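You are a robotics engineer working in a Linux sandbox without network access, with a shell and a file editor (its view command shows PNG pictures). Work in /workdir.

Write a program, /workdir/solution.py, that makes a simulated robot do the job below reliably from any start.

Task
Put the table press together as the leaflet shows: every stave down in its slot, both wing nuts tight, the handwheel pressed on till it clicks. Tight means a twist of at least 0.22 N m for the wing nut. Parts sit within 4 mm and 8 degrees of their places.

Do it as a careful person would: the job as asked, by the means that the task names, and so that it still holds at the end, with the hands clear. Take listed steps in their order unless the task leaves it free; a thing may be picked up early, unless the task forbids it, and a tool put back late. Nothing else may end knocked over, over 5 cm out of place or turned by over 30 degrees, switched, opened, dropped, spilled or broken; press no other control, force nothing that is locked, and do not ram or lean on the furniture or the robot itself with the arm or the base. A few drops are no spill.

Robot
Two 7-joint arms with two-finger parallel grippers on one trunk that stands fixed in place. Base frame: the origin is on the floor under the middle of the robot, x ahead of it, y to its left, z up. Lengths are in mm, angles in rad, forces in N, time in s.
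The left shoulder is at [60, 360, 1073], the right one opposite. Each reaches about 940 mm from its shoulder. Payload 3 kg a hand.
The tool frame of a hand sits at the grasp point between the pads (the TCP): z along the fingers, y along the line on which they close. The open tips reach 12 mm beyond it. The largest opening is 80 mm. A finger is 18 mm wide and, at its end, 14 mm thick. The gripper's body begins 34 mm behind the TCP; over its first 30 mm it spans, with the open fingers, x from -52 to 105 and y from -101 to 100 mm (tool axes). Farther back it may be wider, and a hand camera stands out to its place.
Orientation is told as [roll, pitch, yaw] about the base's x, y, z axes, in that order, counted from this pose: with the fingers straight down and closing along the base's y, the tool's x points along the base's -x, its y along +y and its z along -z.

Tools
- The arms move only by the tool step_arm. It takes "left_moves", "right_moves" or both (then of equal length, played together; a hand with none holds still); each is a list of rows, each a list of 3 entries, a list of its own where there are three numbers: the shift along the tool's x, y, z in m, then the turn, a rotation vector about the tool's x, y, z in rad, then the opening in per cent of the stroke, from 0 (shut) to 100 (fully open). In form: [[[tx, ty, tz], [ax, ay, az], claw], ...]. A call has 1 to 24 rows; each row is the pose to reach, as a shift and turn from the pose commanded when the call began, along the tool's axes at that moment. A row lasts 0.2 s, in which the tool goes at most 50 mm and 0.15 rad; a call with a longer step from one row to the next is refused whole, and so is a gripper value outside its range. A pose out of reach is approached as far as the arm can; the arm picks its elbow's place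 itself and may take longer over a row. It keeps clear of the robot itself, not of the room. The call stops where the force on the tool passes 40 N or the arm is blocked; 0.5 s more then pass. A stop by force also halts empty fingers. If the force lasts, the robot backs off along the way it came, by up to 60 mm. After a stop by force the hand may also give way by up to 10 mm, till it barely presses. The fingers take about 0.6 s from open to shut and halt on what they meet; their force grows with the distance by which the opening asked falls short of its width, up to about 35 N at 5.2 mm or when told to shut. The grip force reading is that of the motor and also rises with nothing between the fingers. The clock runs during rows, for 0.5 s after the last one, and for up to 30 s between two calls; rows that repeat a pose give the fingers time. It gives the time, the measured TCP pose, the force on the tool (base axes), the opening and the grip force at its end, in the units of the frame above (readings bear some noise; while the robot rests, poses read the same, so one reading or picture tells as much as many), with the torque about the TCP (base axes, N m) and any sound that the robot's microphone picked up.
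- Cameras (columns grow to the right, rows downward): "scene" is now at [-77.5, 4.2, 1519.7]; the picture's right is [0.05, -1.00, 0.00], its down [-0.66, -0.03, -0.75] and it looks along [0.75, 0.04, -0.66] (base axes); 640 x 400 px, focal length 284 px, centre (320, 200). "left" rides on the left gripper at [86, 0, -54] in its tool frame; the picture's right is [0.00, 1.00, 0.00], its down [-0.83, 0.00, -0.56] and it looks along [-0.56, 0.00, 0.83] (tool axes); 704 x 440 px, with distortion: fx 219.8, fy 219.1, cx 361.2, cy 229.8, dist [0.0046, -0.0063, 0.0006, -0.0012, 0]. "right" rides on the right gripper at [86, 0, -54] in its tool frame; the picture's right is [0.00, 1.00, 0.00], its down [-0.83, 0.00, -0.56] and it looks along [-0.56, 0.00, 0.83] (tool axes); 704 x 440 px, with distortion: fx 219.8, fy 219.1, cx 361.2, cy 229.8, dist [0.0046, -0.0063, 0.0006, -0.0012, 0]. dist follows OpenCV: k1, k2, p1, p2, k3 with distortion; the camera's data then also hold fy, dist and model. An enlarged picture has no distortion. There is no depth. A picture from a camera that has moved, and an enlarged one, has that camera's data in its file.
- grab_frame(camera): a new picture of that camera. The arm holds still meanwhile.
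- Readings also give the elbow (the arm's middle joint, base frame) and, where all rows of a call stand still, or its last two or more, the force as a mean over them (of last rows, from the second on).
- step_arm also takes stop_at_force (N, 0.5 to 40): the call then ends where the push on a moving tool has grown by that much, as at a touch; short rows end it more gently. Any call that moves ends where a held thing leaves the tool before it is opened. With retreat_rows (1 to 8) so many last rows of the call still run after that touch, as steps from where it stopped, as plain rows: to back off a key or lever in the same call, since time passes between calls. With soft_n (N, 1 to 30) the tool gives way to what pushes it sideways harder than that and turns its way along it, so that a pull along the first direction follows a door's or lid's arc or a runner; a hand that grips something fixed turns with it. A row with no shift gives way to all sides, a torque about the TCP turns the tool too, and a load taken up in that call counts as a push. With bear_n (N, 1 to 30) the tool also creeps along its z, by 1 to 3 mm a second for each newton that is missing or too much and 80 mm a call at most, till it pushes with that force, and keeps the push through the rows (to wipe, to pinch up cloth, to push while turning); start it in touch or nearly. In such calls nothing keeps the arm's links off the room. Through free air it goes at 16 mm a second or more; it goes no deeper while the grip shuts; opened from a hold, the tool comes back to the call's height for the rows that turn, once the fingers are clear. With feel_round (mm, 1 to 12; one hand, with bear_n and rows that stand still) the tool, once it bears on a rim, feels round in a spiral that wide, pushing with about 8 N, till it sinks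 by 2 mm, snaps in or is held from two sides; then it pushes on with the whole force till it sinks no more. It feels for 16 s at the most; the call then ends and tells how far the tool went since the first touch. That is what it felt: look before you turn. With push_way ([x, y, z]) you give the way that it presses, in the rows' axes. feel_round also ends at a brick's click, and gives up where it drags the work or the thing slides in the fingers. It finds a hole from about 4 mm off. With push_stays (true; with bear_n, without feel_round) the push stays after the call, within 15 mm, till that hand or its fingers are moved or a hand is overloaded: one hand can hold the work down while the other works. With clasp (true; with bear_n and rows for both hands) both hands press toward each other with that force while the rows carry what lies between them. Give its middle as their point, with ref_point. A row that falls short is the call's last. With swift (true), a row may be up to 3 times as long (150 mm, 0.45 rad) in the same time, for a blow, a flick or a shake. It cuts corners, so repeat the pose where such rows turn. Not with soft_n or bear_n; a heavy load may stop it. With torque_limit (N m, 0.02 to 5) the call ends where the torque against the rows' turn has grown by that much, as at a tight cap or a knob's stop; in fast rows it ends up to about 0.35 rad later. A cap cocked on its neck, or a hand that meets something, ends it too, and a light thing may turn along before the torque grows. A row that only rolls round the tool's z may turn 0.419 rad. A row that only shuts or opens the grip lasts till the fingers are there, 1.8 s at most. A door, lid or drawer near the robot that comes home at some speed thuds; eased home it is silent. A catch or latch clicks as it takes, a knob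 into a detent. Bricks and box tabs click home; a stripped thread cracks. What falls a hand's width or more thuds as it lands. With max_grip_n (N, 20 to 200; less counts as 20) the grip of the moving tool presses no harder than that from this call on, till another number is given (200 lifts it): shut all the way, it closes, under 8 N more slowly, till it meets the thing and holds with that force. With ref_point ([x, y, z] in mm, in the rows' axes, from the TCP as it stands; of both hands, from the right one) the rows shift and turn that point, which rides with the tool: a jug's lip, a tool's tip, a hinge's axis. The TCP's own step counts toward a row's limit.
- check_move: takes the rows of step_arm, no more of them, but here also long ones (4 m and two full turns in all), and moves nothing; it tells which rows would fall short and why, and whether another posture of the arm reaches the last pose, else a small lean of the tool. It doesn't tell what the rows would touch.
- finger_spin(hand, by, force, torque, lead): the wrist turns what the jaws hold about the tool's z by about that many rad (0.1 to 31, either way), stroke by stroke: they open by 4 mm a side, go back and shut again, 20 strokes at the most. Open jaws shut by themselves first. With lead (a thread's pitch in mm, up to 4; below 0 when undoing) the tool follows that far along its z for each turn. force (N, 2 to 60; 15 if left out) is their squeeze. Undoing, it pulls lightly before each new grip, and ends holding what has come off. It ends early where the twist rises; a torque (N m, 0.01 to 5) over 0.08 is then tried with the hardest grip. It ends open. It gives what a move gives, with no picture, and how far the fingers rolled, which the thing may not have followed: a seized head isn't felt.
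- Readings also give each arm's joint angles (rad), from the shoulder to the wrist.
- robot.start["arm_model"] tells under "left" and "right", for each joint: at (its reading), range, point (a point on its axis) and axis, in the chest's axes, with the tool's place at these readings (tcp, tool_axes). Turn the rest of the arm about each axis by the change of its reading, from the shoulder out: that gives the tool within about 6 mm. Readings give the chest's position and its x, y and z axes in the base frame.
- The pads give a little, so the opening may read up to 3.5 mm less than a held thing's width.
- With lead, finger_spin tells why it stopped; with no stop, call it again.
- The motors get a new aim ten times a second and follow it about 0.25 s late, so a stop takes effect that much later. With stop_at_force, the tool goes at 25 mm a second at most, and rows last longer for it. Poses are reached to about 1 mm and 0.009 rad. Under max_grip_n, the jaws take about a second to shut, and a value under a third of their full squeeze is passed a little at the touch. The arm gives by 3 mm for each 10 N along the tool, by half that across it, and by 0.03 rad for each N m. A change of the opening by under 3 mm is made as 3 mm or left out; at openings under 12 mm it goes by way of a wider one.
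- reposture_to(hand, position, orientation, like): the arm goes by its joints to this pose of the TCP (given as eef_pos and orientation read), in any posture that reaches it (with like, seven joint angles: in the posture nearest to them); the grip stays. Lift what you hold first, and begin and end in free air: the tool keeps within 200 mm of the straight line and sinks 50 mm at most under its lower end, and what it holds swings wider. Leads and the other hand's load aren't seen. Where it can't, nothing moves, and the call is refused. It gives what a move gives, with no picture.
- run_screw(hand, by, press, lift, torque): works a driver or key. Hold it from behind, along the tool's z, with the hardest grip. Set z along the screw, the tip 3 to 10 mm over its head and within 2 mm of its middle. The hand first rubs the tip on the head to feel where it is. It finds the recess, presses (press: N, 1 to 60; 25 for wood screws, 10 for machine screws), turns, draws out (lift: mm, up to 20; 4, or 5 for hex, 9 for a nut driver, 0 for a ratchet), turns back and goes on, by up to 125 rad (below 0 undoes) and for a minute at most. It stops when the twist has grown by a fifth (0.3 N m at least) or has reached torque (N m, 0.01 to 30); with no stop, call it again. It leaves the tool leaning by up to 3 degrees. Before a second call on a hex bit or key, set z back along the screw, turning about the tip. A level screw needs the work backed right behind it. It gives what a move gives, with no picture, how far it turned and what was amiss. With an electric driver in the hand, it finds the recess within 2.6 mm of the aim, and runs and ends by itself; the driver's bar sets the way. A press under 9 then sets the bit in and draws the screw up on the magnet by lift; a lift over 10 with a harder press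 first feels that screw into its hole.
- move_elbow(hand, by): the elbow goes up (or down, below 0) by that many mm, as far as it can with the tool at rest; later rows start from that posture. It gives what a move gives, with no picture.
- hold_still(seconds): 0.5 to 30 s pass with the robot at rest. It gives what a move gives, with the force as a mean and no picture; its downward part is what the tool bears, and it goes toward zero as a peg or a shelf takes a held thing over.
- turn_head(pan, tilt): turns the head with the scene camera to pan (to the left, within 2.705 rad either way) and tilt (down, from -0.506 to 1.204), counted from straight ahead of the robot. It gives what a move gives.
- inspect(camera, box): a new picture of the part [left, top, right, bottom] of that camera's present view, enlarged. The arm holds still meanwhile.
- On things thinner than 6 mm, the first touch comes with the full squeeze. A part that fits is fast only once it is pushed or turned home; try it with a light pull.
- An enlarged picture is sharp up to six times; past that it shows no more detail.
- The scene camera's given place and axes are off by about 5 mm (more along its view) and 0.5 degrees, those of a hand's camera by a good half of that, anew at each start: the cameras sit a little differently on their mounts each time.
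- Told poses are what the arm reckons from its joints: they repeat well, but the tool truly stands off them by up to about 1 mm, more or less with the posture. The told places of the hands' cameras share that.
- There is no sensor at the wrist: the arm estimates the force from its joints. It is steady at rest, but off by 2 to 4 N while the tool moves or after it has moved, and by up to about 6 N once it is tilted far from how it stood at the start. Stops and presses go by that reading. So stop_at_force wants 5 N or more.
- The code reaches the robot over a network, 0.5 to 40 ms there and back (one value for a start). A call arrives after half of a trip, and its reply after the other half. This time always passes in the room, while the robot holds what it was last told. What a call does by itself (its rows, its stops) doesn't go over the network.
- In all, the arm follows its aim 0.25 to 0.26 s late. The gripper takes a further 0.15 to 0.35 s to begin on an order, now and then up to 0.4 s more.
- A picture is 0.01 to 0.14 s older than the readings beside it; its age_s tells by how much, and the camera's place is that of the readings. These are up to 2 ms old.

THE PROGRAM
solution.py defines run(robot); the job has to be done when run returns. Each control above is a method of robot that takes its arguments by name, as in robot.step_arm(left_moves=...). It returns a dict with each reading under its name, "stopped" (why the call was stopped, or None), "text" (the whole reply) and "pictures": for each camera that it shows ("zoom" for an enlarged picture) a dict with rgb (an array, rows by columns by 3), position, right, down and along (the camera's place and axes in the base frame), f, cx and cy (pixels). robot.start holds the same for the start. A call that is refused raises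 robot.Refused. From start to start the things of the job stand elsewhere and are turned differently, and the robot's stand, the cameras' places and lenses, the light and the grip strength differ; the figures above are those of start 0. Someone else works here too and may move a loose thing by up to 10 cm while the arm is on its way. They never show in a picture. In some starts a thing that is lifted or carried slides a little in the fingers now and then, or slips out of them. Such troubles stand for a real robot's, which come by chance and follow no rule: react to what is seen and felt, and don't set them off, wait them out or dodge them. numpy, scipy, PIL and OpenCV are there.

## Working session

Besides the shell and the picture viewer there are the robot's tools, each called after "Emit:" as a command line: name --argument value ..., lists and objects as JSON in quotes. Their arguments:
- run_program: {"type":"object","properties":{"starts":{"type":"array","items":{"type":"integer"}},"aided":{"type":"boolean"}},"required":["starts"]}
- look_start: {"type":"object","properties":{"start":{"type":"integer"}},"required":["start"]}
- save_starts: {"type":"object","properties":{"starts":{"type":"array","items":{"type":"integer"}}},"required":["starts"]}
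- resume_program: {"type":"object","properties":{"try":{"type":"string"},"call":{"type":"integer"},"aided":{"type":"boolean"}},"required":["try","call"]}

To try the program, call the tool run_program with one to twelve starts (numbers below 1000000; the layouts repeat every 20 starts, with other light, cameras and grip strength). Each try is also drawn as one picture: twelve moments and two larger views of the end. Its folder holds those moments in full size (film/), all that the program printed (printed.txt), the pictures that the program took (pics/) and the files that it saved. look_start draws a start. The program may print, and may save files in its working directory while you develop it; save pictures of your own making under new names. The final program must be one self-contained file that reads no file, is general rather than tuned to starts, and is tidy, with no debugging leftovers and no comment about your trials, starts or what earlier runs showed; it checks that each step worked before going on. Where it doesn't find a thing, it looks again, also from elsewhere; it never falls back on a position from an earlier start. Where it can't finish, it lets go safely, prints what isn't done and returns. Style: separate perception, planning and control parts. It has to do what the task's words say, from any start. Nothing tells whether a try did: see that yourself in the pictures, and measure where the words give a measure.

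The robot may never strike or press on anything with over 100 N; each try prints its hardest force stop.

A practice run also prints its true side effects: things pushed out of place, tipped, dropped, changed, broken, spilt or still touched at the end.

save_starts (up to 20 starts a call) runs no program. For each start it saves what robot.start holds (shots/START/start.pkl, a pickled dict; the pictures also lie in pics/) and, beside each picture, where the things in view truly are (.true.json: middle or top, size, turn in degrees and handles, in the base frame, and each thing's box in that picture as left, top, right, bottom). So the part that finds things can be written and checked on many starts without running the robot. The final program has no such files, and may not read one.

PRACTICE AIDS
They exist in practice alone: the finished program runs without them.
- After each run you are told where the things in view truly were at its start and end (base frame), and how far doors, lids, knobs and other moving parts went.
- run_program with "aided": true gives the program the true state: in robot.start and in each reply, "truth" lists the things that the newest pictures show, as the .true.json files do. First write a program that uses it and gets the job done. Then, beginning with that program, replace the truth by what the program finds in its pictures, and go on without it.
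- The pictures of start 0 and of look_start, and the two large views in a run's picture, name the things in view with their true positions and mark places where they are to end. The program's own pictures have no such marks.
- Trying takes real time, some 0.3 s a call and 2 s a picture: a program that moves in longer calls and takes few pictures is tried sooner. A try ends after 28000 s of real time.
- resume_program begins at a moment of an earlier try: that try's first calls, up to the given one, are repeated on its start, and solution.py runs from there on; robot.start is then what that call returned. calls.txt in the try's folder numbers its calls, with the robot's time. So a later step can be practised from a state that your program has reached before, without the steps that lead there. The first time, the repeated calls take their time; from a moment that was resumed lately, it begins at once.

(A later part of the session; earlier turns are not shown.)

```bash
cd /workdir; ls -la . src dev runs; cat src/a_geometry.py
```

```text
.:
total 36
drwxr-xr-x  8 agent agent 4096 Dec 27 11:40 .
drwxr-xr-x 22 root  root  4096 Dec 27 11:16 ..
drwxr-xr-x  2 agent agent 4096 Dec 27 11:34 dev
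drwxr-xr-x  2 agent agent 4096 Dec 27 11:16 pics
drwxr-xr-x  7 agent agent 4096 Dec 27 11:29 runs
drwxr-xr-x 22 agent agent 4096 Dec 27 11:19 shots
-rw-r--r--  1 agent agent 4041 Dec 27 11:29 solution.py
drwxr-xr-x  2 agent agent 4096 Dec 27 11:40 src
drwxr-xr-x  3 agent agent 4096 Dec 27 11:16 start0

dev:
total 48
drwxr-xr-x 2 agent agent 4096 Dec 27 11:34 .
drwxr-xr-x 8 agent agent 4096 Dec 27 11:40 ..
-rw-r--r-- 1 agent agent 2468 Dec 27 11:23 base.py
-rw-r--r-- 1 agent agent 1401 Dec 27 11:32 m_base.py
-rw-r--r-- 1 agent agent  548 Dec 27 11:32 m_base2.py
-rw-r--r-- 1 agent agent 2641 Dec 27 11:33 m_parts.py
-rw-r--r-- 1 agent agent 2554 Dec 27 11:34 m_parts2.py
-rw-r--r-- 1 agent agent 1131 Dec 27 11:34 m_parts3.py
-rw-r--r-- 1 agent agent 5938 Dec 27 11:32 measure.py
-rw-r--r-- 1 agent agent  682 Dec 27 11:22 mont.py
-rw-r--r-- 1 agent agent  886 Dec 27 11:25 tools.py

runs:
total 28
drwxr-xr-x 7 agent agent 4096 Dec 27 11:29 .
drwxr-xr-x 8 agent agent 4096 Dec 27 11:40 ..
drwxr-xr-x 3 agent agent 4096 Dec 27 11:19 002_start1
drwxr-xr-x 4 agent agent 4096 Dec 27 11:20 003_start0
drwxr-xr-x 4 agent agent 4096 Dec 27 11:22 004_start0
drwxr-xr-x 4 agent agent 4096 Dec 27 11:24 005_start0
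drwxr-xr-x 4 agent agent 4096 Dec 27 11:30 006_start0

src:
total 24
drwxr-xr-x 2 agent agent  4096 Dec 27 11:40 .
drwxr-xr-x 8 agent agent  4096 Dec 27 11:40 ..
-rw-r--r-- 1 agent agent 13103 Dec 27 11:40 a_geometry.py
"""Put the table press together as its leaflet shows.

The file has five parts: geometry (poses and models of the parts), perception,
planning, control, and the job itself.  Lengths are in mm, angles in rad.
"""
import math
from dataclasses import dataclass, field

import cv2
import numpy as np
from scipy.spatial.transform import Rotation

# =============================================================================
# Geometry: poses, and models of the parts
# =============================================================================

TABLE = 740.0
FINGERS_DOWN = np.diag([-1.0, 1.0, -1.0])
UP = np.array([0.0, 0.0, 1.0])
DEG = math.pi / 180


def turn(axis, angle):
    return Rotation.from_rotvec(np.eye(3)["xyz".index(axis)] * angle).as_matrix()


def pose(position=(0, 0, 0), rotation=None):
    result = np.eye(4)
    result[:3, 3] = position
    if rotation is not None:
        result[:3, :3] = rotation
    return result


def upright(x=0.0, y=0.0, z=0.0, yaw=0.0):
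    return pose((x, y, z), turn("z", yaw))


def tool_pose(position, yaw, tilt=0.0):
    """A tool that closes level; with tilt > 0 its camera's side hangs low."""
    return pose(position, turn("z", yaw) @ turn("y", -tilt) @ FINGERS_DOWN)


def shifted(at, by):
    return pose(at[:3, 3] + by, at[:3, :3])


def raised(at, by):
    return shifted(at, UP * by)


def inverse(at):
    return pose(-at[:3, :3].T @ at[:3, 3], at[:3, :3].T)


def carry(at, points):
    return points @ at[:3, :3].T + at[:3, 3]


def twisted(at, twist, pivot):
    """The pose after a shift twist[:3] and a turn twist[3:] about a point."""
    rotation = Rotation.from_rotvec(twist[3:]).as_matrix()
    return pose(pivot + twist[:3] - rotation @ pivot, rotation) @ at


def yaw_of(at):
    return math.atan2(at[1, 0], at[0, 0])


def lean_of(at):
    return math.acos(np.clip(at[2, 2], -1, 1))


def angle_between(a, b):
    return Rotation.from_matrix(a[:3, :3].T @ b[:3, :3]).magnitude()


def gap_between(a, b):
    return float(np.linalg.norm(a[:3, 3] - b[:3, 3]))


def wrap(angle, period=2 * math.pi):
    return (angle + period / 2) % period - period / 2


def unit(vectors):
    return vectors / np.maximum(np.linalg.norm(vectors, axis=-1, keepdims=True), 1e-9)


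@dataclass
class Solid:
    """A box with these half sizes; or, if round, a tube along its z."""
    at: np.ndarray
    half: np.ndarray
    round: bool = False
    bore: float = 0.0

    def hides(self, points, eye, skin=0.4):
        """Which of the points (given in the owner's frame) it hides from the eye."""
        back = inverse(self.at)
        start = carry(back, points)
        way = carry(back, eye) - start + 1e-9

        def slab(k):
            ends = (np.array([[-1], [1]]) * (self.half[k] - skin) - start[:, k]) / way[:, k]
            return ends.min(0), ends.max(0)

        def barrel(radius):
            a = (way[:, :2] ** 2).sum(1)
            b = (start[:, :2] * way[:, :2]).sum(1)
            square = b * b - a * ((start[:, :2] ** 2).sum(1) - radius ** 2)
            root = np.sqrt(np.maximum(square, 0))
            return np.where(square > 0, (-b - root) / a, 9), np.where(square > 0, (root - b) / a, -9)

        spans = [slab(2)] + ([barrel(self.half[0] - skin)] if self.round else [slab(0), slab(1)])
        enter = np.maximum(np.max([s[0] for s in spans], 0), 0)
        leave = np.minimum(np.min([s[1] for s in spans], 0), 1)
        hidden = leave > enter
        if self.bore:
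            first, last = barrel(self.bore + skin)
            hidden &= (first > enter) | (last < leave)
        return hidden


class Shape:
    """What a camera sees of a part (edges, hiding solids) and what a hand can hit (balls).

    An edge point has a place, a direction and a radius: with a radius it stands
    for one side of the outline of a rod around that point.
    """

    def __init__(self, name):
        self.name = name
        self.edges = np.zeros((0, 7))
        self.solids = []
        self.balls = np.zeros((0, 4))

    def _add_edges(self, points, directions, rod):
        directions = np.broadcast_to(directions, points.shape)
        for radius in (rod, -rod) if rod else (0.0,):
            self.edges = np.vstack([self.edges, np.c_[points, directions, np.full(len(points), radius)]])

    def _add_balls(self, points, radius):
        self.balls = np.vstack([self.balls, np.c_[points, np.full(len(points), radius)]])

    def line(self, a, b, count, rod=0.0):
        a, b = np.array(a, float), np.array(b, float)
        self._add_edges(np.linspace(a, b, count + 2)[1:-1], unit(b - a), rod)

    def outline(self, corners, count):
        for a, b in zip(corners, np.roll(corners, -1, 0)):
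            self.line(a, b, count)

    def circle(self, centre, radius, count, rod=0.0):
        angles = (np.arange(count) + 0.3) * 2 * math.pi / count
        out = np.c_[np.cos(angles), np.sin(angles), 0 * angles]
        self._add_edges(centre + radius * out, np.cross(UP, out), rod)

    def block(self, centre, half, yaw=0.0, edges=0, pitch=8.0):
        at, half = upright(*centre, yaw), np.array(half, float)
        self.solids.append(Solid(at, half))
        for k in range(3 if edges else 0):
            for u, v in ((1, 1), (1, -1), (-1, 1), (-1, -1)):
                a, b = (carry(at, np.roll([end, u, v], k) * half) for end in (1, -1))
                self.line(a, b, max(2, round(edges * math.sqrt(half[k] / half.max()))))
        if pitch:
            axes = [np.linspace(-h, h, math.ceil(2 * h / pitch) + 1) for h in half]
            grid = np.stack(np.meshgrid(*axes), -1).reshape(-1, 3)
            rim = np.isclose(np.abs(grid), half)
            self._add_balls(carry(at, grid[np.isclose(grid[:, 2], half[2]) | (rim.sum(1) > 1)]), 0.0)

    def barrel(self, x, y, radius, low, high, bore=0.0):
        half = np.array([radius, radius, (high - low) / 2])
        self.solids.append(Solid(pose((x, y, (low + high) / 2)), half, True, bore))
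        if radius <= 8 and high - low > 2 * radius:
            heights = np.arange(high - radius / 2, low, -5.0)
            self._add_balls(np.c_[np.tile([x, y], (len(heights), 1)), heights], radius)
            return
        rings = [(radius, z) for z in np.arange(high, low - 1e-6, -12.0)]
        rings += [(r, high) for r in np.arange(bore, radius - 5, 14.0)]
        for r, z in rings:
            angles = np.linspace(0, 2 * math.pi, math.ceil(r * 0.7) + 1, endpoint=False)
            self._add_balls(np.c_[x + r * np.cos(angles), y + r * np.sin(angles), z + 0 * angles], 0.0)


# Heights in the base's frame, whose origin lies on the table; its x points away from the spout.
POST_Y, POST_SHOULDER, STUD_TOP = 102.0, 184.0, 215.0
SLOT_RADIUS, RING_TOP, SLOT_FLOOR, PLATE_FLOOR = 62.5, 52.5, 34.5, 42.3
STAVE_HALF = np.array([12.5, 4.5, 50.0])
HOOP_LEDGE, BEAM_LOW, BEAM_HIGH, SPINDLE_TOP = 14.0, 26.0, 42.0, 114.0
RACK_FLOOR, RACK_TOP, RACK_PITCH = 8.0, 25.0, 46.0
PEG_TOP, WASHER_HEIGHT = 20.0, 4.0


def base_shape():
    shape = Shape("base")
    for k in range(12):
        at = upright(z=RING_TOP, yaw=k * 30 * DEG)
        shape.outline(carry(at, np.array([[57.55, -13, 0], [57.55, 13, 0], [67.45, 13, 0], [67.45, -13, 0]])), 3)
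        for r in (54.55, 70.75):
            shape.line(carry(at, np.array([r, -0.268 * r, 0])), carry(at, np.array([r, 0.268 * r, 0])), 4)
        shape.block(carry(at, np.array([62.65, 0, -9])), (8.1, 17, 9), k * 30 * DEG, pitch=18)
    for radius in (88.9, 84.85):
        shape.circle((0, 0, 49.6), radius, 48)
    shape.barrel(0, 0, 88.9, 28, 49.6, bore=84.85)
    shape.block((-103, 0, 37), (17, 11, 6))
    for y in (-POST_Y, POST_Y):
        shape.circle((0, y, 49.6), 14, 16)
        shape.barrel(0, y, 14, 0, 49.6)
        shape.line((0, y, 50), (0, y, POST_SHOULDER), 12, rod=8)
        shape.circle((0, y, POST_SHOULDER), 8, 12)
        shape.barrel(0, y, 8, 40, POST_SHOULDER)
        shape.line((0, y, POST_SHOULDER), (0, y, STUD_TOP - 1), 6, rod=3.9)
        shape.circle((0, y, STUD_TOP), 3, 10)
        shape.barrel(0, y, 4, POST_SHOULDER, STUD_TOP - 1)
    return shape


def stave_shape():
    shape = Shape("stave")
    shape.block((0, 0, 50), STAVE_HALF - 0.3, edges=10, pitch=0)
    shape.block((0, 0, 50), STAVE_HALF, pitch=9)
    shape.solids.pop()
    return shape


def rack_shape():
    shape = Shape("rack")
    shape.block((0, 0, RACK_TOP / 2), (66.6, 95, RACK_TOP / 2), edges=14, pitch=20)
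    return shape


def plate_shape():
    shape = Shape("strainer plate")
    shape.circle((0, 0, 10), 53.2, 56)
    shape.circle((0, 0, 10), 9, 14)
    shape.circle((0, 0, 26), 9, 14)
    shape.circle((0, 0, 28), 7, 12)
    shape.line((0, 0, 10), (0, 0, 26), 5, rod=9)
    shape.barrel(0, 0, 53.2, 0, 10)
    shape.barrel(0, 0, 9, 10, 26)
    return shape


def hoop_shape():
    shape = Shape("hoop")
    for radius, z in ((75.2, 31), (75.2, 0), (60.3, 17)):
        shape.circle((0, 0, z), radius, 56)
    shape.barrel(0, 0, 75.2, 0, 31, bore=73.5)
    shape.barrel(0, 0, 74, HOOP_LEDGE, 17, bore=60.3)
    return shape


def head_shape():
    shape = Shape("press head")
    shape.block((0, 0, (BEAM_LOW + BEAM_HIGH) / 2), (14, 117.9, (BEAM_HIGH - BEAM_LOW) / 2), edges=20)
    for y in (-POST_Y, POST_Y):
        shape.circle((0, y, BEAM_HIGH), 4.6, 12)
    shape.circle((0, 0, 10), 52, 32)
    shape.barrel(0, 0, 52, 0, 10)
    shape.circle((0, 0, 56), 15, 16)
    shape.barrel(0, 0, 15, BEAM_HIGH, 56)
    shape.barrel(0, 0, 6.5, 56, 100)
    shape.line((0, 0, 100), (0, 0, 113), 5, rod=5)
    shape.circle((0, 0, SPINDLE_TOP), 3.8, 8)
    shape.barrel(0, 0, 5, 100, SPINDLE_TOP - 1)
    return shape


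def board_shape():
    shape = Shape("board")
    shape.block((0, 0, 6), (64.7, 61.5, 6), edges=14, pitch=20)
    return shape


def washer_shape():
    shape = Shape("washer")
    for radius, z, count in ((13, WASHER_HEIGHT, 32), (13, 0, 32), (5.1, WASHER_HEIGHT, 16)):
        shape.circle((0, 0, z), radius, count)
    shape.barrel(0, 0, 13, 0, WASHER_HEIGHT, bore=4.5)
    return shape


def nut_shape():
    """The wings lie along x."""
    shape = Shape("wing nut")
    for radius, z, count in ((9, 12, 20), (9, 0, 20), (5.1, 12, 16)):
        shape.circle((0, 0, z), radius, count)
    shape.line((0, 0, 0), (0, 0, 12), 4, rod=9)
    shape.barrel(0, 0, 9, 0, 12)
    wing = np.array([[9, 2.9], [16.8, 6.2], [23.1, 14.6], [21.3, 22.6], [14.8, 22.6], [9, 13]])
    for side in (-1, 1):
        for y in (-1.7, 1.7):
            corners = np.c_[side * wing[:, 0], np.full(len(wing), y), wing[:, 1]]
            for a, b in zip(corners, corners[1:]):
                shape.line(a, b, 3)
        shape.block((side * 14, 0, 11), (5, 1.7, 4), pitch=0)
        shape.block((side * 18, 0, 17.5), (3.5, 1.7, 5), pitch=5)
    return shape


def wheel_shape():
    shape = Shape("handwheel")
    shape.circle((0, 0, 6.2), 40, 40, rod=4.8)
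    shape.barrel(0, 0, 43, 3, 9.5, bore=37)
    shape.circle((0, 0, 30), 10.9, 16)
    shape.line((0, 0, 12), (0, 0, 28), 6, rod=13.1)
    shape.barrel(0, 0, 13, 0, 28)
    for k in range(6):
        at = upright(z=6.8, yaw=k * 60 * DEG)
        shape.line(carry(at, np.array([15, 0, 0])), carry(at, np.array([34, 0, 0])), 3, rod=2.8)
    return shape


BASE, STAVE, RACK, PLATE, HOOP = base_shape(), stave_shape(), rack_shape(), plate_shape(), hoop_shape()
HEAD, BOARD, WASHER, NUT, WHEEL = head_shape(), board_shape(), washer_shape(), nut_shape(), wheel_shape()

RACK_PLACES = [upright(RACK_PITCH * i, RACK_PITCH * j, RACK_FLOOR)
               for i in (-1, 0, 1) for j in (-1.5, -0.5, 0.5, 1.5)]
WASHER_PEGS = [upright(-35, y, PEG_TOP) for y in (32, -32)]
NUT_PEGS = [upright(35, y, PEG_TOP, 90 * DEG) for y in (32, -32)]


def slot_place(bearing):
    """A stave's pose in the slot at this bearing (degrees, 0 is opposite the spout)."""
    return upright(yaw=bearing * DEG) @ upright(SLOT_RADIUS, 0, SLOT_FLOOR, 90 * DEG)


@dataclass(eq=False)
class Thing:
    shape: Shape
    at: np.ndarray
    fitted: bool = False

    @property
    def place(self):
        return self.at[:3, 3]

    def balls(self):
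        return np.c_[carry(self.at, self.shape.balls[:, :3]), self.shape.balls[:, 3]]


def finger_boxes(opening):
    """Both fingers as boxes (low corner, high corner) in the tool's frame."""
    boxes = []
    for x, inner, outer, back, front in ((9, 0, 14, -8, 12), (9.5, 6, 21, -16, -8), (10.5, 13, 25, -34, -16)):
        near, far = opening / 2 + inner, opening / 2 + outer
        boxes += [((-x, near, back), (x, far, front)), ((-x, -far, back), (x, -near, front))]
    return np.array(boxes, float)


HAND_BOXES = np.array([
    ((-20, -102, -52), (20, 102, -34)),         # the gripper's body, in three tiers
    ((-25, -104, -72), (25, 104, -52)),
    ((-32, -104, -102), (32, 104, -72)),
    ((-52, -17, -82), (-19, 17, -40)),          # the box on its back
    ((20, -6, -100), (80, 6, -66)),             # the camera's stalk
    ((76, -13, -84), (107, 13, -48)),           # the camera
    ((-40, -105, -148), (40, 105, -102)),       # cable and handle
    ((-45, -45, -255), (45, 45, -102)),         # the last link
], float)
```

```bash
cd /workdir; cat dev/base.py; cat dev/tools.py; cat dev/measure.py; cat /tmp/feas.py
```

```text
import numpy as np, cv2, math, time, pickle
from scipy.spatial.transform import Rotation as Rot
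R0 = np.diag([-1.0, 1.0, -1.0])
def rpy(o): return Rot.from_euler('xyz', o).as_matrix() @ R0
def down(yaw=0, pitch=0, roll=0): return rpy([roll, pitch, yaw])
class Bot:
    def __init__(s, robot):
        s.r = robot; s.last = robot.start
        s.grip = {h: robot.start[h+'_gripper_width']/0.8 for h in ('left','right')}
        s.grip = {h: min(100,max(0,g)) for h,g in s.grip.items()}
    def pose(s, h): return np.array(s.last[h+'_eef_pos']), rpy(s.last[h+'_orientation'])
    def goto(s, h, p=None, R=None, g=None, step=40, rstep=0.12, **kw):
        if g is not None: s.grip[h] = g
        while True:
            p0, Ra = s.pose(h)
            pt = p0 if p is None else np.array(p, float)
            Rt = Ra if R is None else R
            d = Ra.T @ (pt - p0); rv = Rot.from_matrix(Ra.T @ Rt).as_rotvec()
            n = max(1, math.ceil(np.linalg.norm(d)/step), math.ceil(np.linalg.norm(rv)/rstep))
            rows = [[list(d*i/n/1000), list(rv*i/n), s.grip[h]] for i in range(1, min(n,24)+1)]
            s.last = s.r.step_arm(**{h+'_moves': rows}, **kw)
            if s.last['stopped']: print('STOP', s.last['stopped'])
            if n <= 24 or s.last['stopped']: return s.last
    def zoom(s, cam, box):
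        r = s.r.inspect(camera=cam, box=[int(b) for b in box]); return r['pictures']['zoom']
    def frame(s, cam):
        r = s.r.grab_frame(camera=cam); return r['pictures'][cam]
def proj(pic, P):
    d = np.array(P,float) - pic['position']
    z = d @ pic['along']
    return np.stack([pic['cx'] + pic['f']*(d @ pic['right'])/z, pic['cy'] + pic.get('fy',pic['f'])*(d @ pic['down'])/z], -1)
def zoom_at(b, cam, pic, P, size):
    u = proj(pic, P); z = (np.array(P)-pic['position']) @ pic['along']
    w = size/z*pic['f']/2; H,W = pic['rgb'].shape[:2]
    return b.zoom(cam, [max(0,u[0]-w), max(0,u[1]-w*H/W), min(W,u[0]+w), min(H,u[1]+w*H/W)])
CAM = np.array([86.,0,-54]); CAM_AL = np.array([-0.5625,0,0.8268])
def look(b, h, P, dist, az, elev, size):
    """camera looks at P along azimuth az, depression elev (deg)"""
    a, e = np.radians(az), np.radians(elev)
    R = down(a, e - np.radians(55.77))
    al = R @ CAM_AL
    p = np.array(P) - al*dist - R @ CAM
    b.goto(h, p, R)
    print(h, 'look', P, az, elev, 'tcp', p.round(), np.round(b.pose(h)[0]-p,1))
    w = size/dist*220/2
    return b.zoom(h, [361-w, 230-w*.625, 361+w, 230+w*.625])
import json, numpy as np, cv2
from PIL import Image
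def load(path):
    path=path.replace('.png','')
    d=json.load(open(path+'.json'))
    for k in ('position','right','down','along'): d[k]=np.array(d[k],float)
    d['rgb']=np.array(Image.open(path+'.png').convert('RGB'))
    return d
def ray(p,u,v):
    d=p['along']+p['right']*(u-p['cx'])/p['f']+p['down']*(v-p['cy'])/p.get('fy',p['f'])
    return d/np.linalg.norm(d)
def tri(obs):
    A=np.zeros((3,3)); b=np.zeros(3)
    for p,u,v in obs:
        d=ray(p,u,v); M=np.eye(3)-np.outer(d,d); A+=M; b+=M@p['position']
    X=np.linalg.solve(A,b)
    return X,[round(float(np.linalg.norm(np.cross(ray(p,u,v),X-p['position']))),1) for p,u,v in obs]
def onz(p,u,v,z):
    d=ray(p,u,v); return p['position']+d*(z-p['position'][2])/d[2]
def onplane(p,u,v,P,n):
    d=ray(p,u,v); return p['position']+d*((np.array(P)-p['position'])@n)/(d@n)
"""Fit part dimensions to several calibrated pictures."""
import sys; sys.path.insert(0,'/workdir/dev')
from tools import *
from scipy.spatial.transform import Rotation as Rot
np.set_printoptions(precision=2,suppress=True,linewidth=150)
def Rz(a): return Rot.from_euler('z',a).as_matrix()
class E:
    def __init__(s): s.P=[];s.T=[];s.r=[];s.sol=[]
    def add(s,P,T,r=0): s.P.append(P); s.T.append(np.broadcast_to(T,P.shape)); s.r.append(np.full(len(P),r))
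    def line(s,a,b,n=5,r=0):
        a=np.array(a,float);b=np.array(b,float); t=(np.arange(n)+1)/(n+1)
        for q in ([r,-r] if r else [0]): s.add(a+t[:,None]*(b-a),(b-a)/np.linalg.norm(b-a),q)
    def circ(s,c,R,n=36,r=0):
        a=(np.arange(n)+.3)*2*np.pi/n
        for q in ([r,-r] if r else [0]): s.add(np.array(c)+R*np.c_[np.cos(a),np.sin(a),0*a],np.c_[-np.sin(a),np.cos(a),0*a],q)
    def poly(s,pts,n=5):
        for i in range(len(pts)): s.line(pts[i],pts[(i+1)%len(pts)],n)
    def cyl(s,c,r,z0,z1,bore=0): s.sol.append(('c',np.array([c[0],c[1],(z0+z1)/2]),np.array([r,bore,(z1-z0)/2]),np.eye(3)))
    def box(s,c,h,R=np.eye(3)): s.sol.append(('b',np.array(c,float),np.array(h,float),R))
    def boxe(s,c,h,n=5):
        c=np.array(c,float)
        for ax in range(3):
            for u in(-1,1):
                for v in (-1,1):
                    d=np.roll([1,u,v],ax)*h; e=np.roll([-1,u,v],ax)*h; s.line(c+d,c+e,n)
        s.box(c,h)
    def done(s): s.P=np.vstack(s.P); s.T=np.vstack(s.T); s.r=np.concatenate(s.r); return s
def hidden(P,eye,sol,eps=.3):
    out=np.zeros(len(P),bool)
    for k,c,h,R in sol:
        o=(P-c)@R; d=(eye-P)@R; d=d/np.linalg.norm(d,axis=1)[:,None]+1e-9
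        def slab(i):
            a=(-(h[i]-eps)-o[:,i])/d[:,i]; b=((h[i]-eps)-o[:,i])/d[:,i]; return np.minimum(a,b),np.maximum(a,b)
        def rnd(r):
            A=(d[:,:2]**2).sum(1);B=(o[:,:2]*d[:,:2]).sum(1);C=(o[:,:2]**2).sum(1)-r*r; D=B*B-A*C; q=np.sqrt(np.maximum(D,0))
            return np.where(D>0,(-B-q)/A,1e9),np.where(D>0,(-B+q)/A,-1e9)
        iv=[slab(2)]+([slab(0),slab(1)] if k=='b' else [rnd(h[0]-eps)])
        lo=np.maximum(np.max([i[0] for i in iv],0),0); hi=np.min([i[1] for i in iv],0); m=hi>lo
        if k=='c' and h[1]>0:
            a,b=rnd(h[1]+eps); m&=~((a<=lo)&(b>=hi))
        out|=m
    return out
def predict(model,x,p,cal):
    e=model(x).done()
    Rc=np.c_[p['right'],p['down'],p['along']]
    C=p['position']+Rc@cal[:3]; Rc=Rc@Rot.from_rotvec(cal[3:]*1e-3).as_matrix()
    Rp=Rz(np.radians(x['yaw'])); t=np.array([x['x'],x['y'],x['z']])
    eye=(C-t)@Rp
    s=np.cross(e.T,e.P-eye); s/=np.linalg.norm(s,axis=1)[:,None]
    P=e.P+s*e.r[:,None]
    def pr(Q):
        q=(Q@Rp.T+t-C)@Rc; return q[:,:2]/q[:,2:]*p['f']+[p['cx']-.5,p['cy']-.5],q[:,2]
    u,z=pr(P); tt=pr(P+e.T)[0]-u; tt/=np.linalg.norm(tt,axis=1)[:,None]
    return u,tt,z,P,eye,e
def search(img,u,tt,L):
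    n=np.c_[-tt[:,1],tt[:,0]]; s=np.arange(-L-1,L+1.01,.5)
    prof=0
    for k in (-2,0,2):
        q=u[:,None]+s[None,:,None]*n[:,None]+k*tt[:,None]
        prof=prof+cv2.remap(img,q[...,0].astype('f4'),q[...,1].astype('f4'),cv2.INTER_LINEAR,borderMode=cv2.BORDER_REPLICATE)/3
    g=np.linalg.norm(prof[:,2:]-prof[:,:-2],axis=2); s=s[1:-1]
    pk=(g[:,1:-1]>=g[:,2:])&(g[:,1:-1]>g[:,:-2])&(g[:,1:-1]>1.5)
    sc=pk*np.sqrt(g[:,1:-1])*np.exp(-.5*(s[1:-1]/(L*.6))**2); i=sc.argmax(1)+1; r=np.arange(len(u))
    a,b,c=g[r,i-1],g[r,i],g[r,i+1]
    return s[i]+.25*(a-c)/np.minimum(a-2*b+c,-1e-6),n,sc.max(1)>0,b
def fit(model,x,free,pics,cal=None,fitcal=False,Ls=(10,8,6,4,3,3,2,2),out='/tmp/m.png',show=None,nuis=.3):
    x=dict(x); cal=np.zeros(6) if cal is None else np.array(cal,float); nv=len(pics); off=np.zeros((nv,6))
    imgs=[cv2.GaussianBlur(p['rgb'].astype('f4'),(0,0),1) for p in pics]
    nf=len(free); N=nf+6+6*nv
    for L in Ls:
        H=np.zeros((N,N)); g=np.zeros(N); rs=[]; vis=[]
        for i,p in enumerate(pics):
            c=cal+off[i]
            u,tt,z,P,eye,e=predict(model,x,p,c); h,w=p['rgb'].shape[:2]
            ok=~hidden(P,eye,e.sol)&(u[:,0]>4)&(u[:,0]<w-4)&(u[:,1]>4)&(u[:,1]<h-4)
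            r,n,f,st=search(imgs[i],u,tt,L); J=np.zeros((len(u),N))
            for k,nm in enumerate(free):
                y=dict(x); y[nm]+=.05; J[:,k]=((predict(model,y,p,c)[0]-u)*n).sum(1)/.05
            for k in range(6):
                d=np.zeros(6); d[k]=.05; J[:,nf+6+6*i+k]=((predict(model,x,p,c+d)[0]-u)*n).sum(1)/.05
                if fitcal: J[:,nf+k]=J[:,nf+6+6*i+k]
            wt=(ok&f)*np.minimum(st/6,1)/(1+(r/(L*.3))**2)**2/4
            H+=J.T@(J*wt[:,None]); g+=J.T@(wt*r); rs.append(np.median(np.abs(r[ok&f]))); vis.append((u,ok,f,r,n))
        pri=np.r_[np.full(nf,1e-2),[1/9]*3,[1/25]*3,np.tile([1/nuis**2]*3+[1/(2*nuis)**2]*3,nv)]
        cur=np.r_[np.zeros(nf),cal*fitcal,off.ravel()]
        H+=np.diag(pri); d=np.linalg.solve(H,g-pri*cur)
        for k,nm in enumerate(free): x[nm]+=d[k]
        cal=cal+d[nf:nf+6]*fitcal; off+=d[nf+6:].reshape(nv,6)
    sd=np.sqrt(np.diag(np.linalg.inv(H)))
    print(' '.join(f'{k}={x[k]:.2f}({sd[i]:.2f})' for i,k in enumerate(free))); print('cal',cal,sd[nf:nf+6] if fitcal else '','res',np.array(rs)); print('off rms',np.sqrt((off**2).mean(0)))
    ims=[]
    for p,(u,ok,f,r,n) in zip(pics,vis):
        im=p['rgb'].copy()
        for q,o,ff,rr in zip(u,ok,f,r):
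            if o: cv2.circle(im,(int(q[0]*16),int(q[1]*16)),16,(0,255,0) if ff and abs(rr)<1 else (0,128,255),-1,cv2.LINE_AA,4)
        ims.append(im[:440][::-1,::-1])
    if show is not None: ims=[ims[i] for i in show]
    c=2 if len(ims) in(2,4) else 3
    while len(ims)%c: ims.append(ims[0]*0)
    Image.fromarray(np.vstack([np.hstack(ims[i:i+c]) for i in range(0,len(ims),c)])).save(out)
    return x,cal
def P5(n): return load(f'/workdir/runs/005_start0/pics/{n:03d}_zoom')
def P6(n): return load(f'/workdir/runs/006_start0/pics/{n:03d}_zoom')
def P4(n): return load(f'/workdir/runs/004_start0/pics/{n:03d}_zoom')
import sys,json,glob; sys.path.insert(0,'/workdir/src')
from a_geometry import *
SH={'left':np.array([60,360,1073.]),'right':np.array([60,-360,1073.])}
def wrist(side,tools):
    p=tools[:,:3,3]; z=tools[:,:3,2]; f=p-207*z
    e=SH[side]-f; u=unit(e-(e*z).sum(1,keepdims=True)*z); W=f+88*u
    return W,u,719.3-np.linalg.norm(W-SH[side],axis=1)
def boxd(P,boxes):
    c=boxes.mean(1); h=(boxes[:,1]-boxes[:,0])/2
    q=np.abs(P[:,None]-c)-h
    return (np.linalg.norm(np.maximum(q,0),axis=2)+np.minimum(q.max(2),0)).min(1)
def clear(side,T,balls,opening):
    b=balls[np.linalg.norm(balls[:,:3]-T[:3,3],axis=1)<330]
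    P=carry(inverse(T),b[:,:3])
    boxes=np.vstack([HAND_BOXES,finger_boxes(opening)])
    d=(boxd(P,boxes)-b[:,3]).min()
    W,u,_=wrist(side,T[None]); a=np.cross(T[:3,2],u[0])
    for k in (-70,0,70): d=min(d,(np.linalg.norm(b[:,:3]-(W[0]+k*a),axis=1)-52-b[:,3]).min())
    cs=np.array([[bx[i,0],bx[j,1],bx[k,2]] for bx in boxes for i in (0,1) for j in (0,1) for k in (0,1)])
    return min(d,carry(T,cs)[:,2].min()-TABLE)
bases={0:(789.5,50.4),1:(786,44),2:(810,38),4:(786,106),5:(828,-6),6:(798,-108),8:(820,-58),12:(800,-2),16:(800,-104),13:(780,-56)}
if __name__=='__main__':
  for s,(bx,by) in bases.items():
    B=Thing(BASE,upright(bx+2,by,TABLE)); print('--',s,bx,by)
    for side in SH:
        best=[]
        for yaw in range(-180,180,10):
            for t in range(-60,61,5):
                T=tool_pose(B.place+[0,0,PLATE_FLOOR+11+12*math.cos(t*DEG)+9*abs(math.sin(t*DEG))],yaw*DEG,t*DEG)
                m=wrist(side,T[None])[2][0]
                if m>6: best.append((round(clear(side,T,B.balls(),26),1),yaw,t,round(m)))
        print('plate',side,[tuple(map(float,b)) for b in sorted(best)[::-1][:3]])
    for br in (60,30,0,-30,-60,-90,90,120,150,180,-150,-120):
        at=B.at@slot_place(br); out=''
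        for kind in ('face','edge'):
            nb=[Thing(STAVE,B.at@slot_place(br+d)).balls() for d in ((-60,-30,30,60) if kind=='face' else (-60,60))]
            balls=np.vstack([B.balls()]+nb)
            for side in SH:
                best=[]
                for yaw in ((0,180) if kind=='face' else (90,-90)):
                    for t in range(-60,61,5):
                        T=at@tool_pose((0,0,94),yaw*DEG,t*DEG); m=wrist(side,T[None])[2][0]
                        if m>6: best.append((min(round(clear(side,T,balls,17 if kind=='face' else 33),1),5),-abs(t),t,round(m)))
                b=max(best) if best else None
                out+=f' {kind}-{side[0]}: '+(f'c{b[0]:5.1f} t{b[2]:3d} m{b[3]:3d}' if b else ' '*16)
        print(f'{br:5d}',out)
```

View /workdir/start0/pics/000_scene.png

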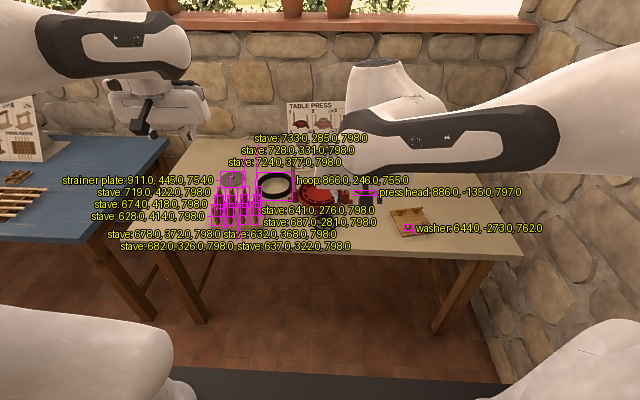

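```bash
cd /workdir; ls runs/004_start0/pics runs/005_start0/pics runs/006_start0/pics | tr '\n' ' '; cat solution.py | tail -40; cat dev/mont.py; cat runs/006_start0/calls.txt | head -20
```

```text
runs/004_start0/pics: 000_left.json 000_left.png 000_right.json 000_right.png 000_scene.json 000_scene.png 003_scene.json 003_scene.png 004_zoom.json 004_zoom.png 005_zoom.json 005_zoom.png 007_right.json 007_right.png 008_zoom.json 008_zoom.png 009_zoom.json 009_zoom.png 010_zoom.json 010_zoom.png 011_zoom.json 011_zoom.png 012_zoom.json 012_zoom.png 013_zoom.json 013_zoom.png 014_zoom.json 014_zoom.png 015_zoom.json 015_zoom.png 016_zoom.json 016_zoom.png 017_zoom.json 017_zoom.png 018_zoom.json 018_zoom.png 019_zoom.json 019_zoom.png 023_right.json 023_right.png 024_zoom.json 024_zoom.png 025_zoom.json 025_zoom.png 027_right.json 027_right.png 028_zoom.json 028_zoom.png 032_left.json 032_left.png 033_zoom.json 033_zoom.png 034_zoom.json 034_zoom.png 037_left.json 037_left.png 038_zoom.json 038_zoom.png  runs/005_start0/pics: 000_left.json 000_left.png 000_right.json 000_right.png 000_scene.json 000_scene.png 004_zoom.json 004_zoom.png 006_zoom.json 006_zoom.png 008_zoom.json 008_zoom.png 012_zoom.json 012_zoom.png 015_zoom.json 015_zoom.png 017_zoom.json 017_zoom.png 019_zoom.json 019_zoom.png 023_zoom.json 023_zoom.png 027_zoom.json 027_zoom.png 031_zoom.json 031_zoom.png 036_zoom.json 036_zoom.png 039_zoom.json 039_zoom.png 043_zoom.json 043_zoom.png  runs/006_start0/pics: 000_left.json 000_left.png 000_right.json 000_right.png 000_scene.json 000_scene.png 008_zoom.json 008_zoom.png 011_zoom.json 011_zoom.png 013_zoom.json 013_zoom.png 015_zoom.json 015_zoom.png 018_zoom.json 018_zoom.png 020_zoom.json 020_zoom.png 023_zoom.json 023_zoom.png 025_zoom.json 025_zoom.png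 027_zoom.json 027_zoom.png 030_zoom.json 030_zoom.png 034_zoom.json 034_zoom.png 036_zoom.json 036_zoom.png 040_zoom.json 040_zoom.png 042_zoom.json 042_zoom.png 045_zoom.json 045_zoom.png 047_zoom.json 047_zoom.png 050_zoom.json 050_zoom.png 055_zoom.json 055_zoom.png 058_zoom.json 058_zoom.png 061_zoom.json 061_zoom.png 064_zoom.json 064_zoom.png 067_zoom.json 067_zoom.png 070_zoom.json 070_zoom.png 073_zoom.json 073_zoom.png     b.goto(h, p, R)
    print(h, 'look', P, az, elev, 'tcp', p.round(), np.round(b.pose(h)[0]-p,1))
    w = size/dist*220/2
    return b.zoom(h, [361-w, 230-w*.625, 361+w, 230+w*.625])
def chk(b,h,p,R):
    p0,Ra=b.pose(h)
    r=b.r.check_move(**{h+'_moves':[[list(Ra.T@(np.array(p)-p0)/1000),list(Rot.from_matrix(Ra.T@R).as_rotvec()),100]]})
    return r
def run(robot):
    t0=time.time()
    b = Bot(robot)
    b.goto('left', [450,500,1150],down())
    b.goto('right', [600,-100,1100],down())
    for d in (780,790,800,810):
        r=chk(b,'right',[60+d*.94,-360+d*.3412,960],down()); print(d,r['text'][:400]); 
    print({k:v for k,v in r.items() if k!='text'})
    B=[790,51,790]
    for az,el in ((0,55),(-50,55),(50,55),(90,55),(30,70),(20,30)):
        look(b,'right',B,290,az,el,260)
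    look(b,'right',[728,51,790],270,20,75,70)
    look(b,'right',[852,51,790],290,20,50,70)
    look(b,'right',[790,-51,945],200,20,10,90)
    look(b,'right',[790,-51,945],200,60,50,90)
    b.goto('right', [600,-100,1100],down())
    look(b,'right',[886,-135,830],240,0,5,120)
    look(b,'right',[886,-135,790],260,50,45,300)
    b.goto('right', [600,-200,1100],down())
    for az,el in ((0,50),(70,50),(-60,50),(20,80),(100,20)):
        look(b,'right',[690,-280,765],190,az,el,190)
    b.goto('right', [500,-400,1100],down())
    b.goto('left', [600,400,1050],down())
    look(b,'left',[866,246,755],250,-20,50,220)
    look(b,'left',[866,246,755],250,-60,35,220)
    b.goto('left', [700,400,1050],down())
    look(b,'left',[911,445,755],220,0,50,160)
    look(b,'left',[911,445,755],220,-60,25,160)
    b.goto('left', [600,400,1050],down())
    for az,el in ((0,50),(-60,50),(0,15)):
        look(b,'left',[680,350,810],300,az,el,300)
    print(time.time()-t0)
import sys
from PIL import Image, ImageDraw
out=sys.argv[1]; cols=int(sys.argv[2]); fs=[a for a in sys.argv[3:] if not a.startswith('-')]
rot='-r' in sys.argv
sc=[float(a[2:]) for a in sys.argv if a.startswith('-s')]; sc=sc[0] if sc else 1
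ims=[Image.open(f).convert('RGB') for f in fs]
if rot: ims=[i.rotate(180) for i in ims]
ims=[i.resize((int(i.width*sc),int(i.height*sc)),Image.LANCZOS) for i in ims]
w=max(i.width for i in ims); h=max(i.height for i in ims)
W=Image.new('RGB',(w*cols,h*((len(ims)+cols-1)//cols)))
for k,i in enumerate(ims):
    ImageDraw.Draw(i).text((3,3),'/'.join(fs[k].split('/')[-3:]),fill=(255,255,0))
    W.paste(i,((k%cols)*w,(k//cols)*h))
W.save(out)
1 1.4 s step_arm
2 2.9 s step_arm
3 2.9 s check_move
4 3.0 s check_move
5 3.0 s check_move
6 3.0 s check_move
7 4.9 s step_arm
8 4.9 s inspect
9 6.5 s step_arm
10 6.5 s inspect
11 9.5 s step_arm
12 9.5 s inspect
13 11.4 s step_arm
14 11.4 s inspect
15 12.2 s step_arm
16 12.2 s inspect
17 15.3 s step_arm
18 15.4 s inspect
19 17.4 s step_arm
20 17.4 s inspect
```

```bash
cd /workdir; P=runs/006_start0/pics; python3 dev/mont.py /tmp/a.png 3 -r -s0.75 $P/008_zoom.png $P/018_zoom.png $P/020_zoom.png $P/023_zoom.png $P/027_zoom.png $P/036_zoom.png $P/040_zoom.png $P/055_zoom.png $P/067_zoom.png; python3 dev/mont.py /tmp/b.png 2 runs/004_start0/pics/004_zoom.png runs/004_start0/pics/005_zoom.png runs/004_start0/pics/007_right.png runs/004_start0/pics/003_scene.png
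```

```text
(no output)
```

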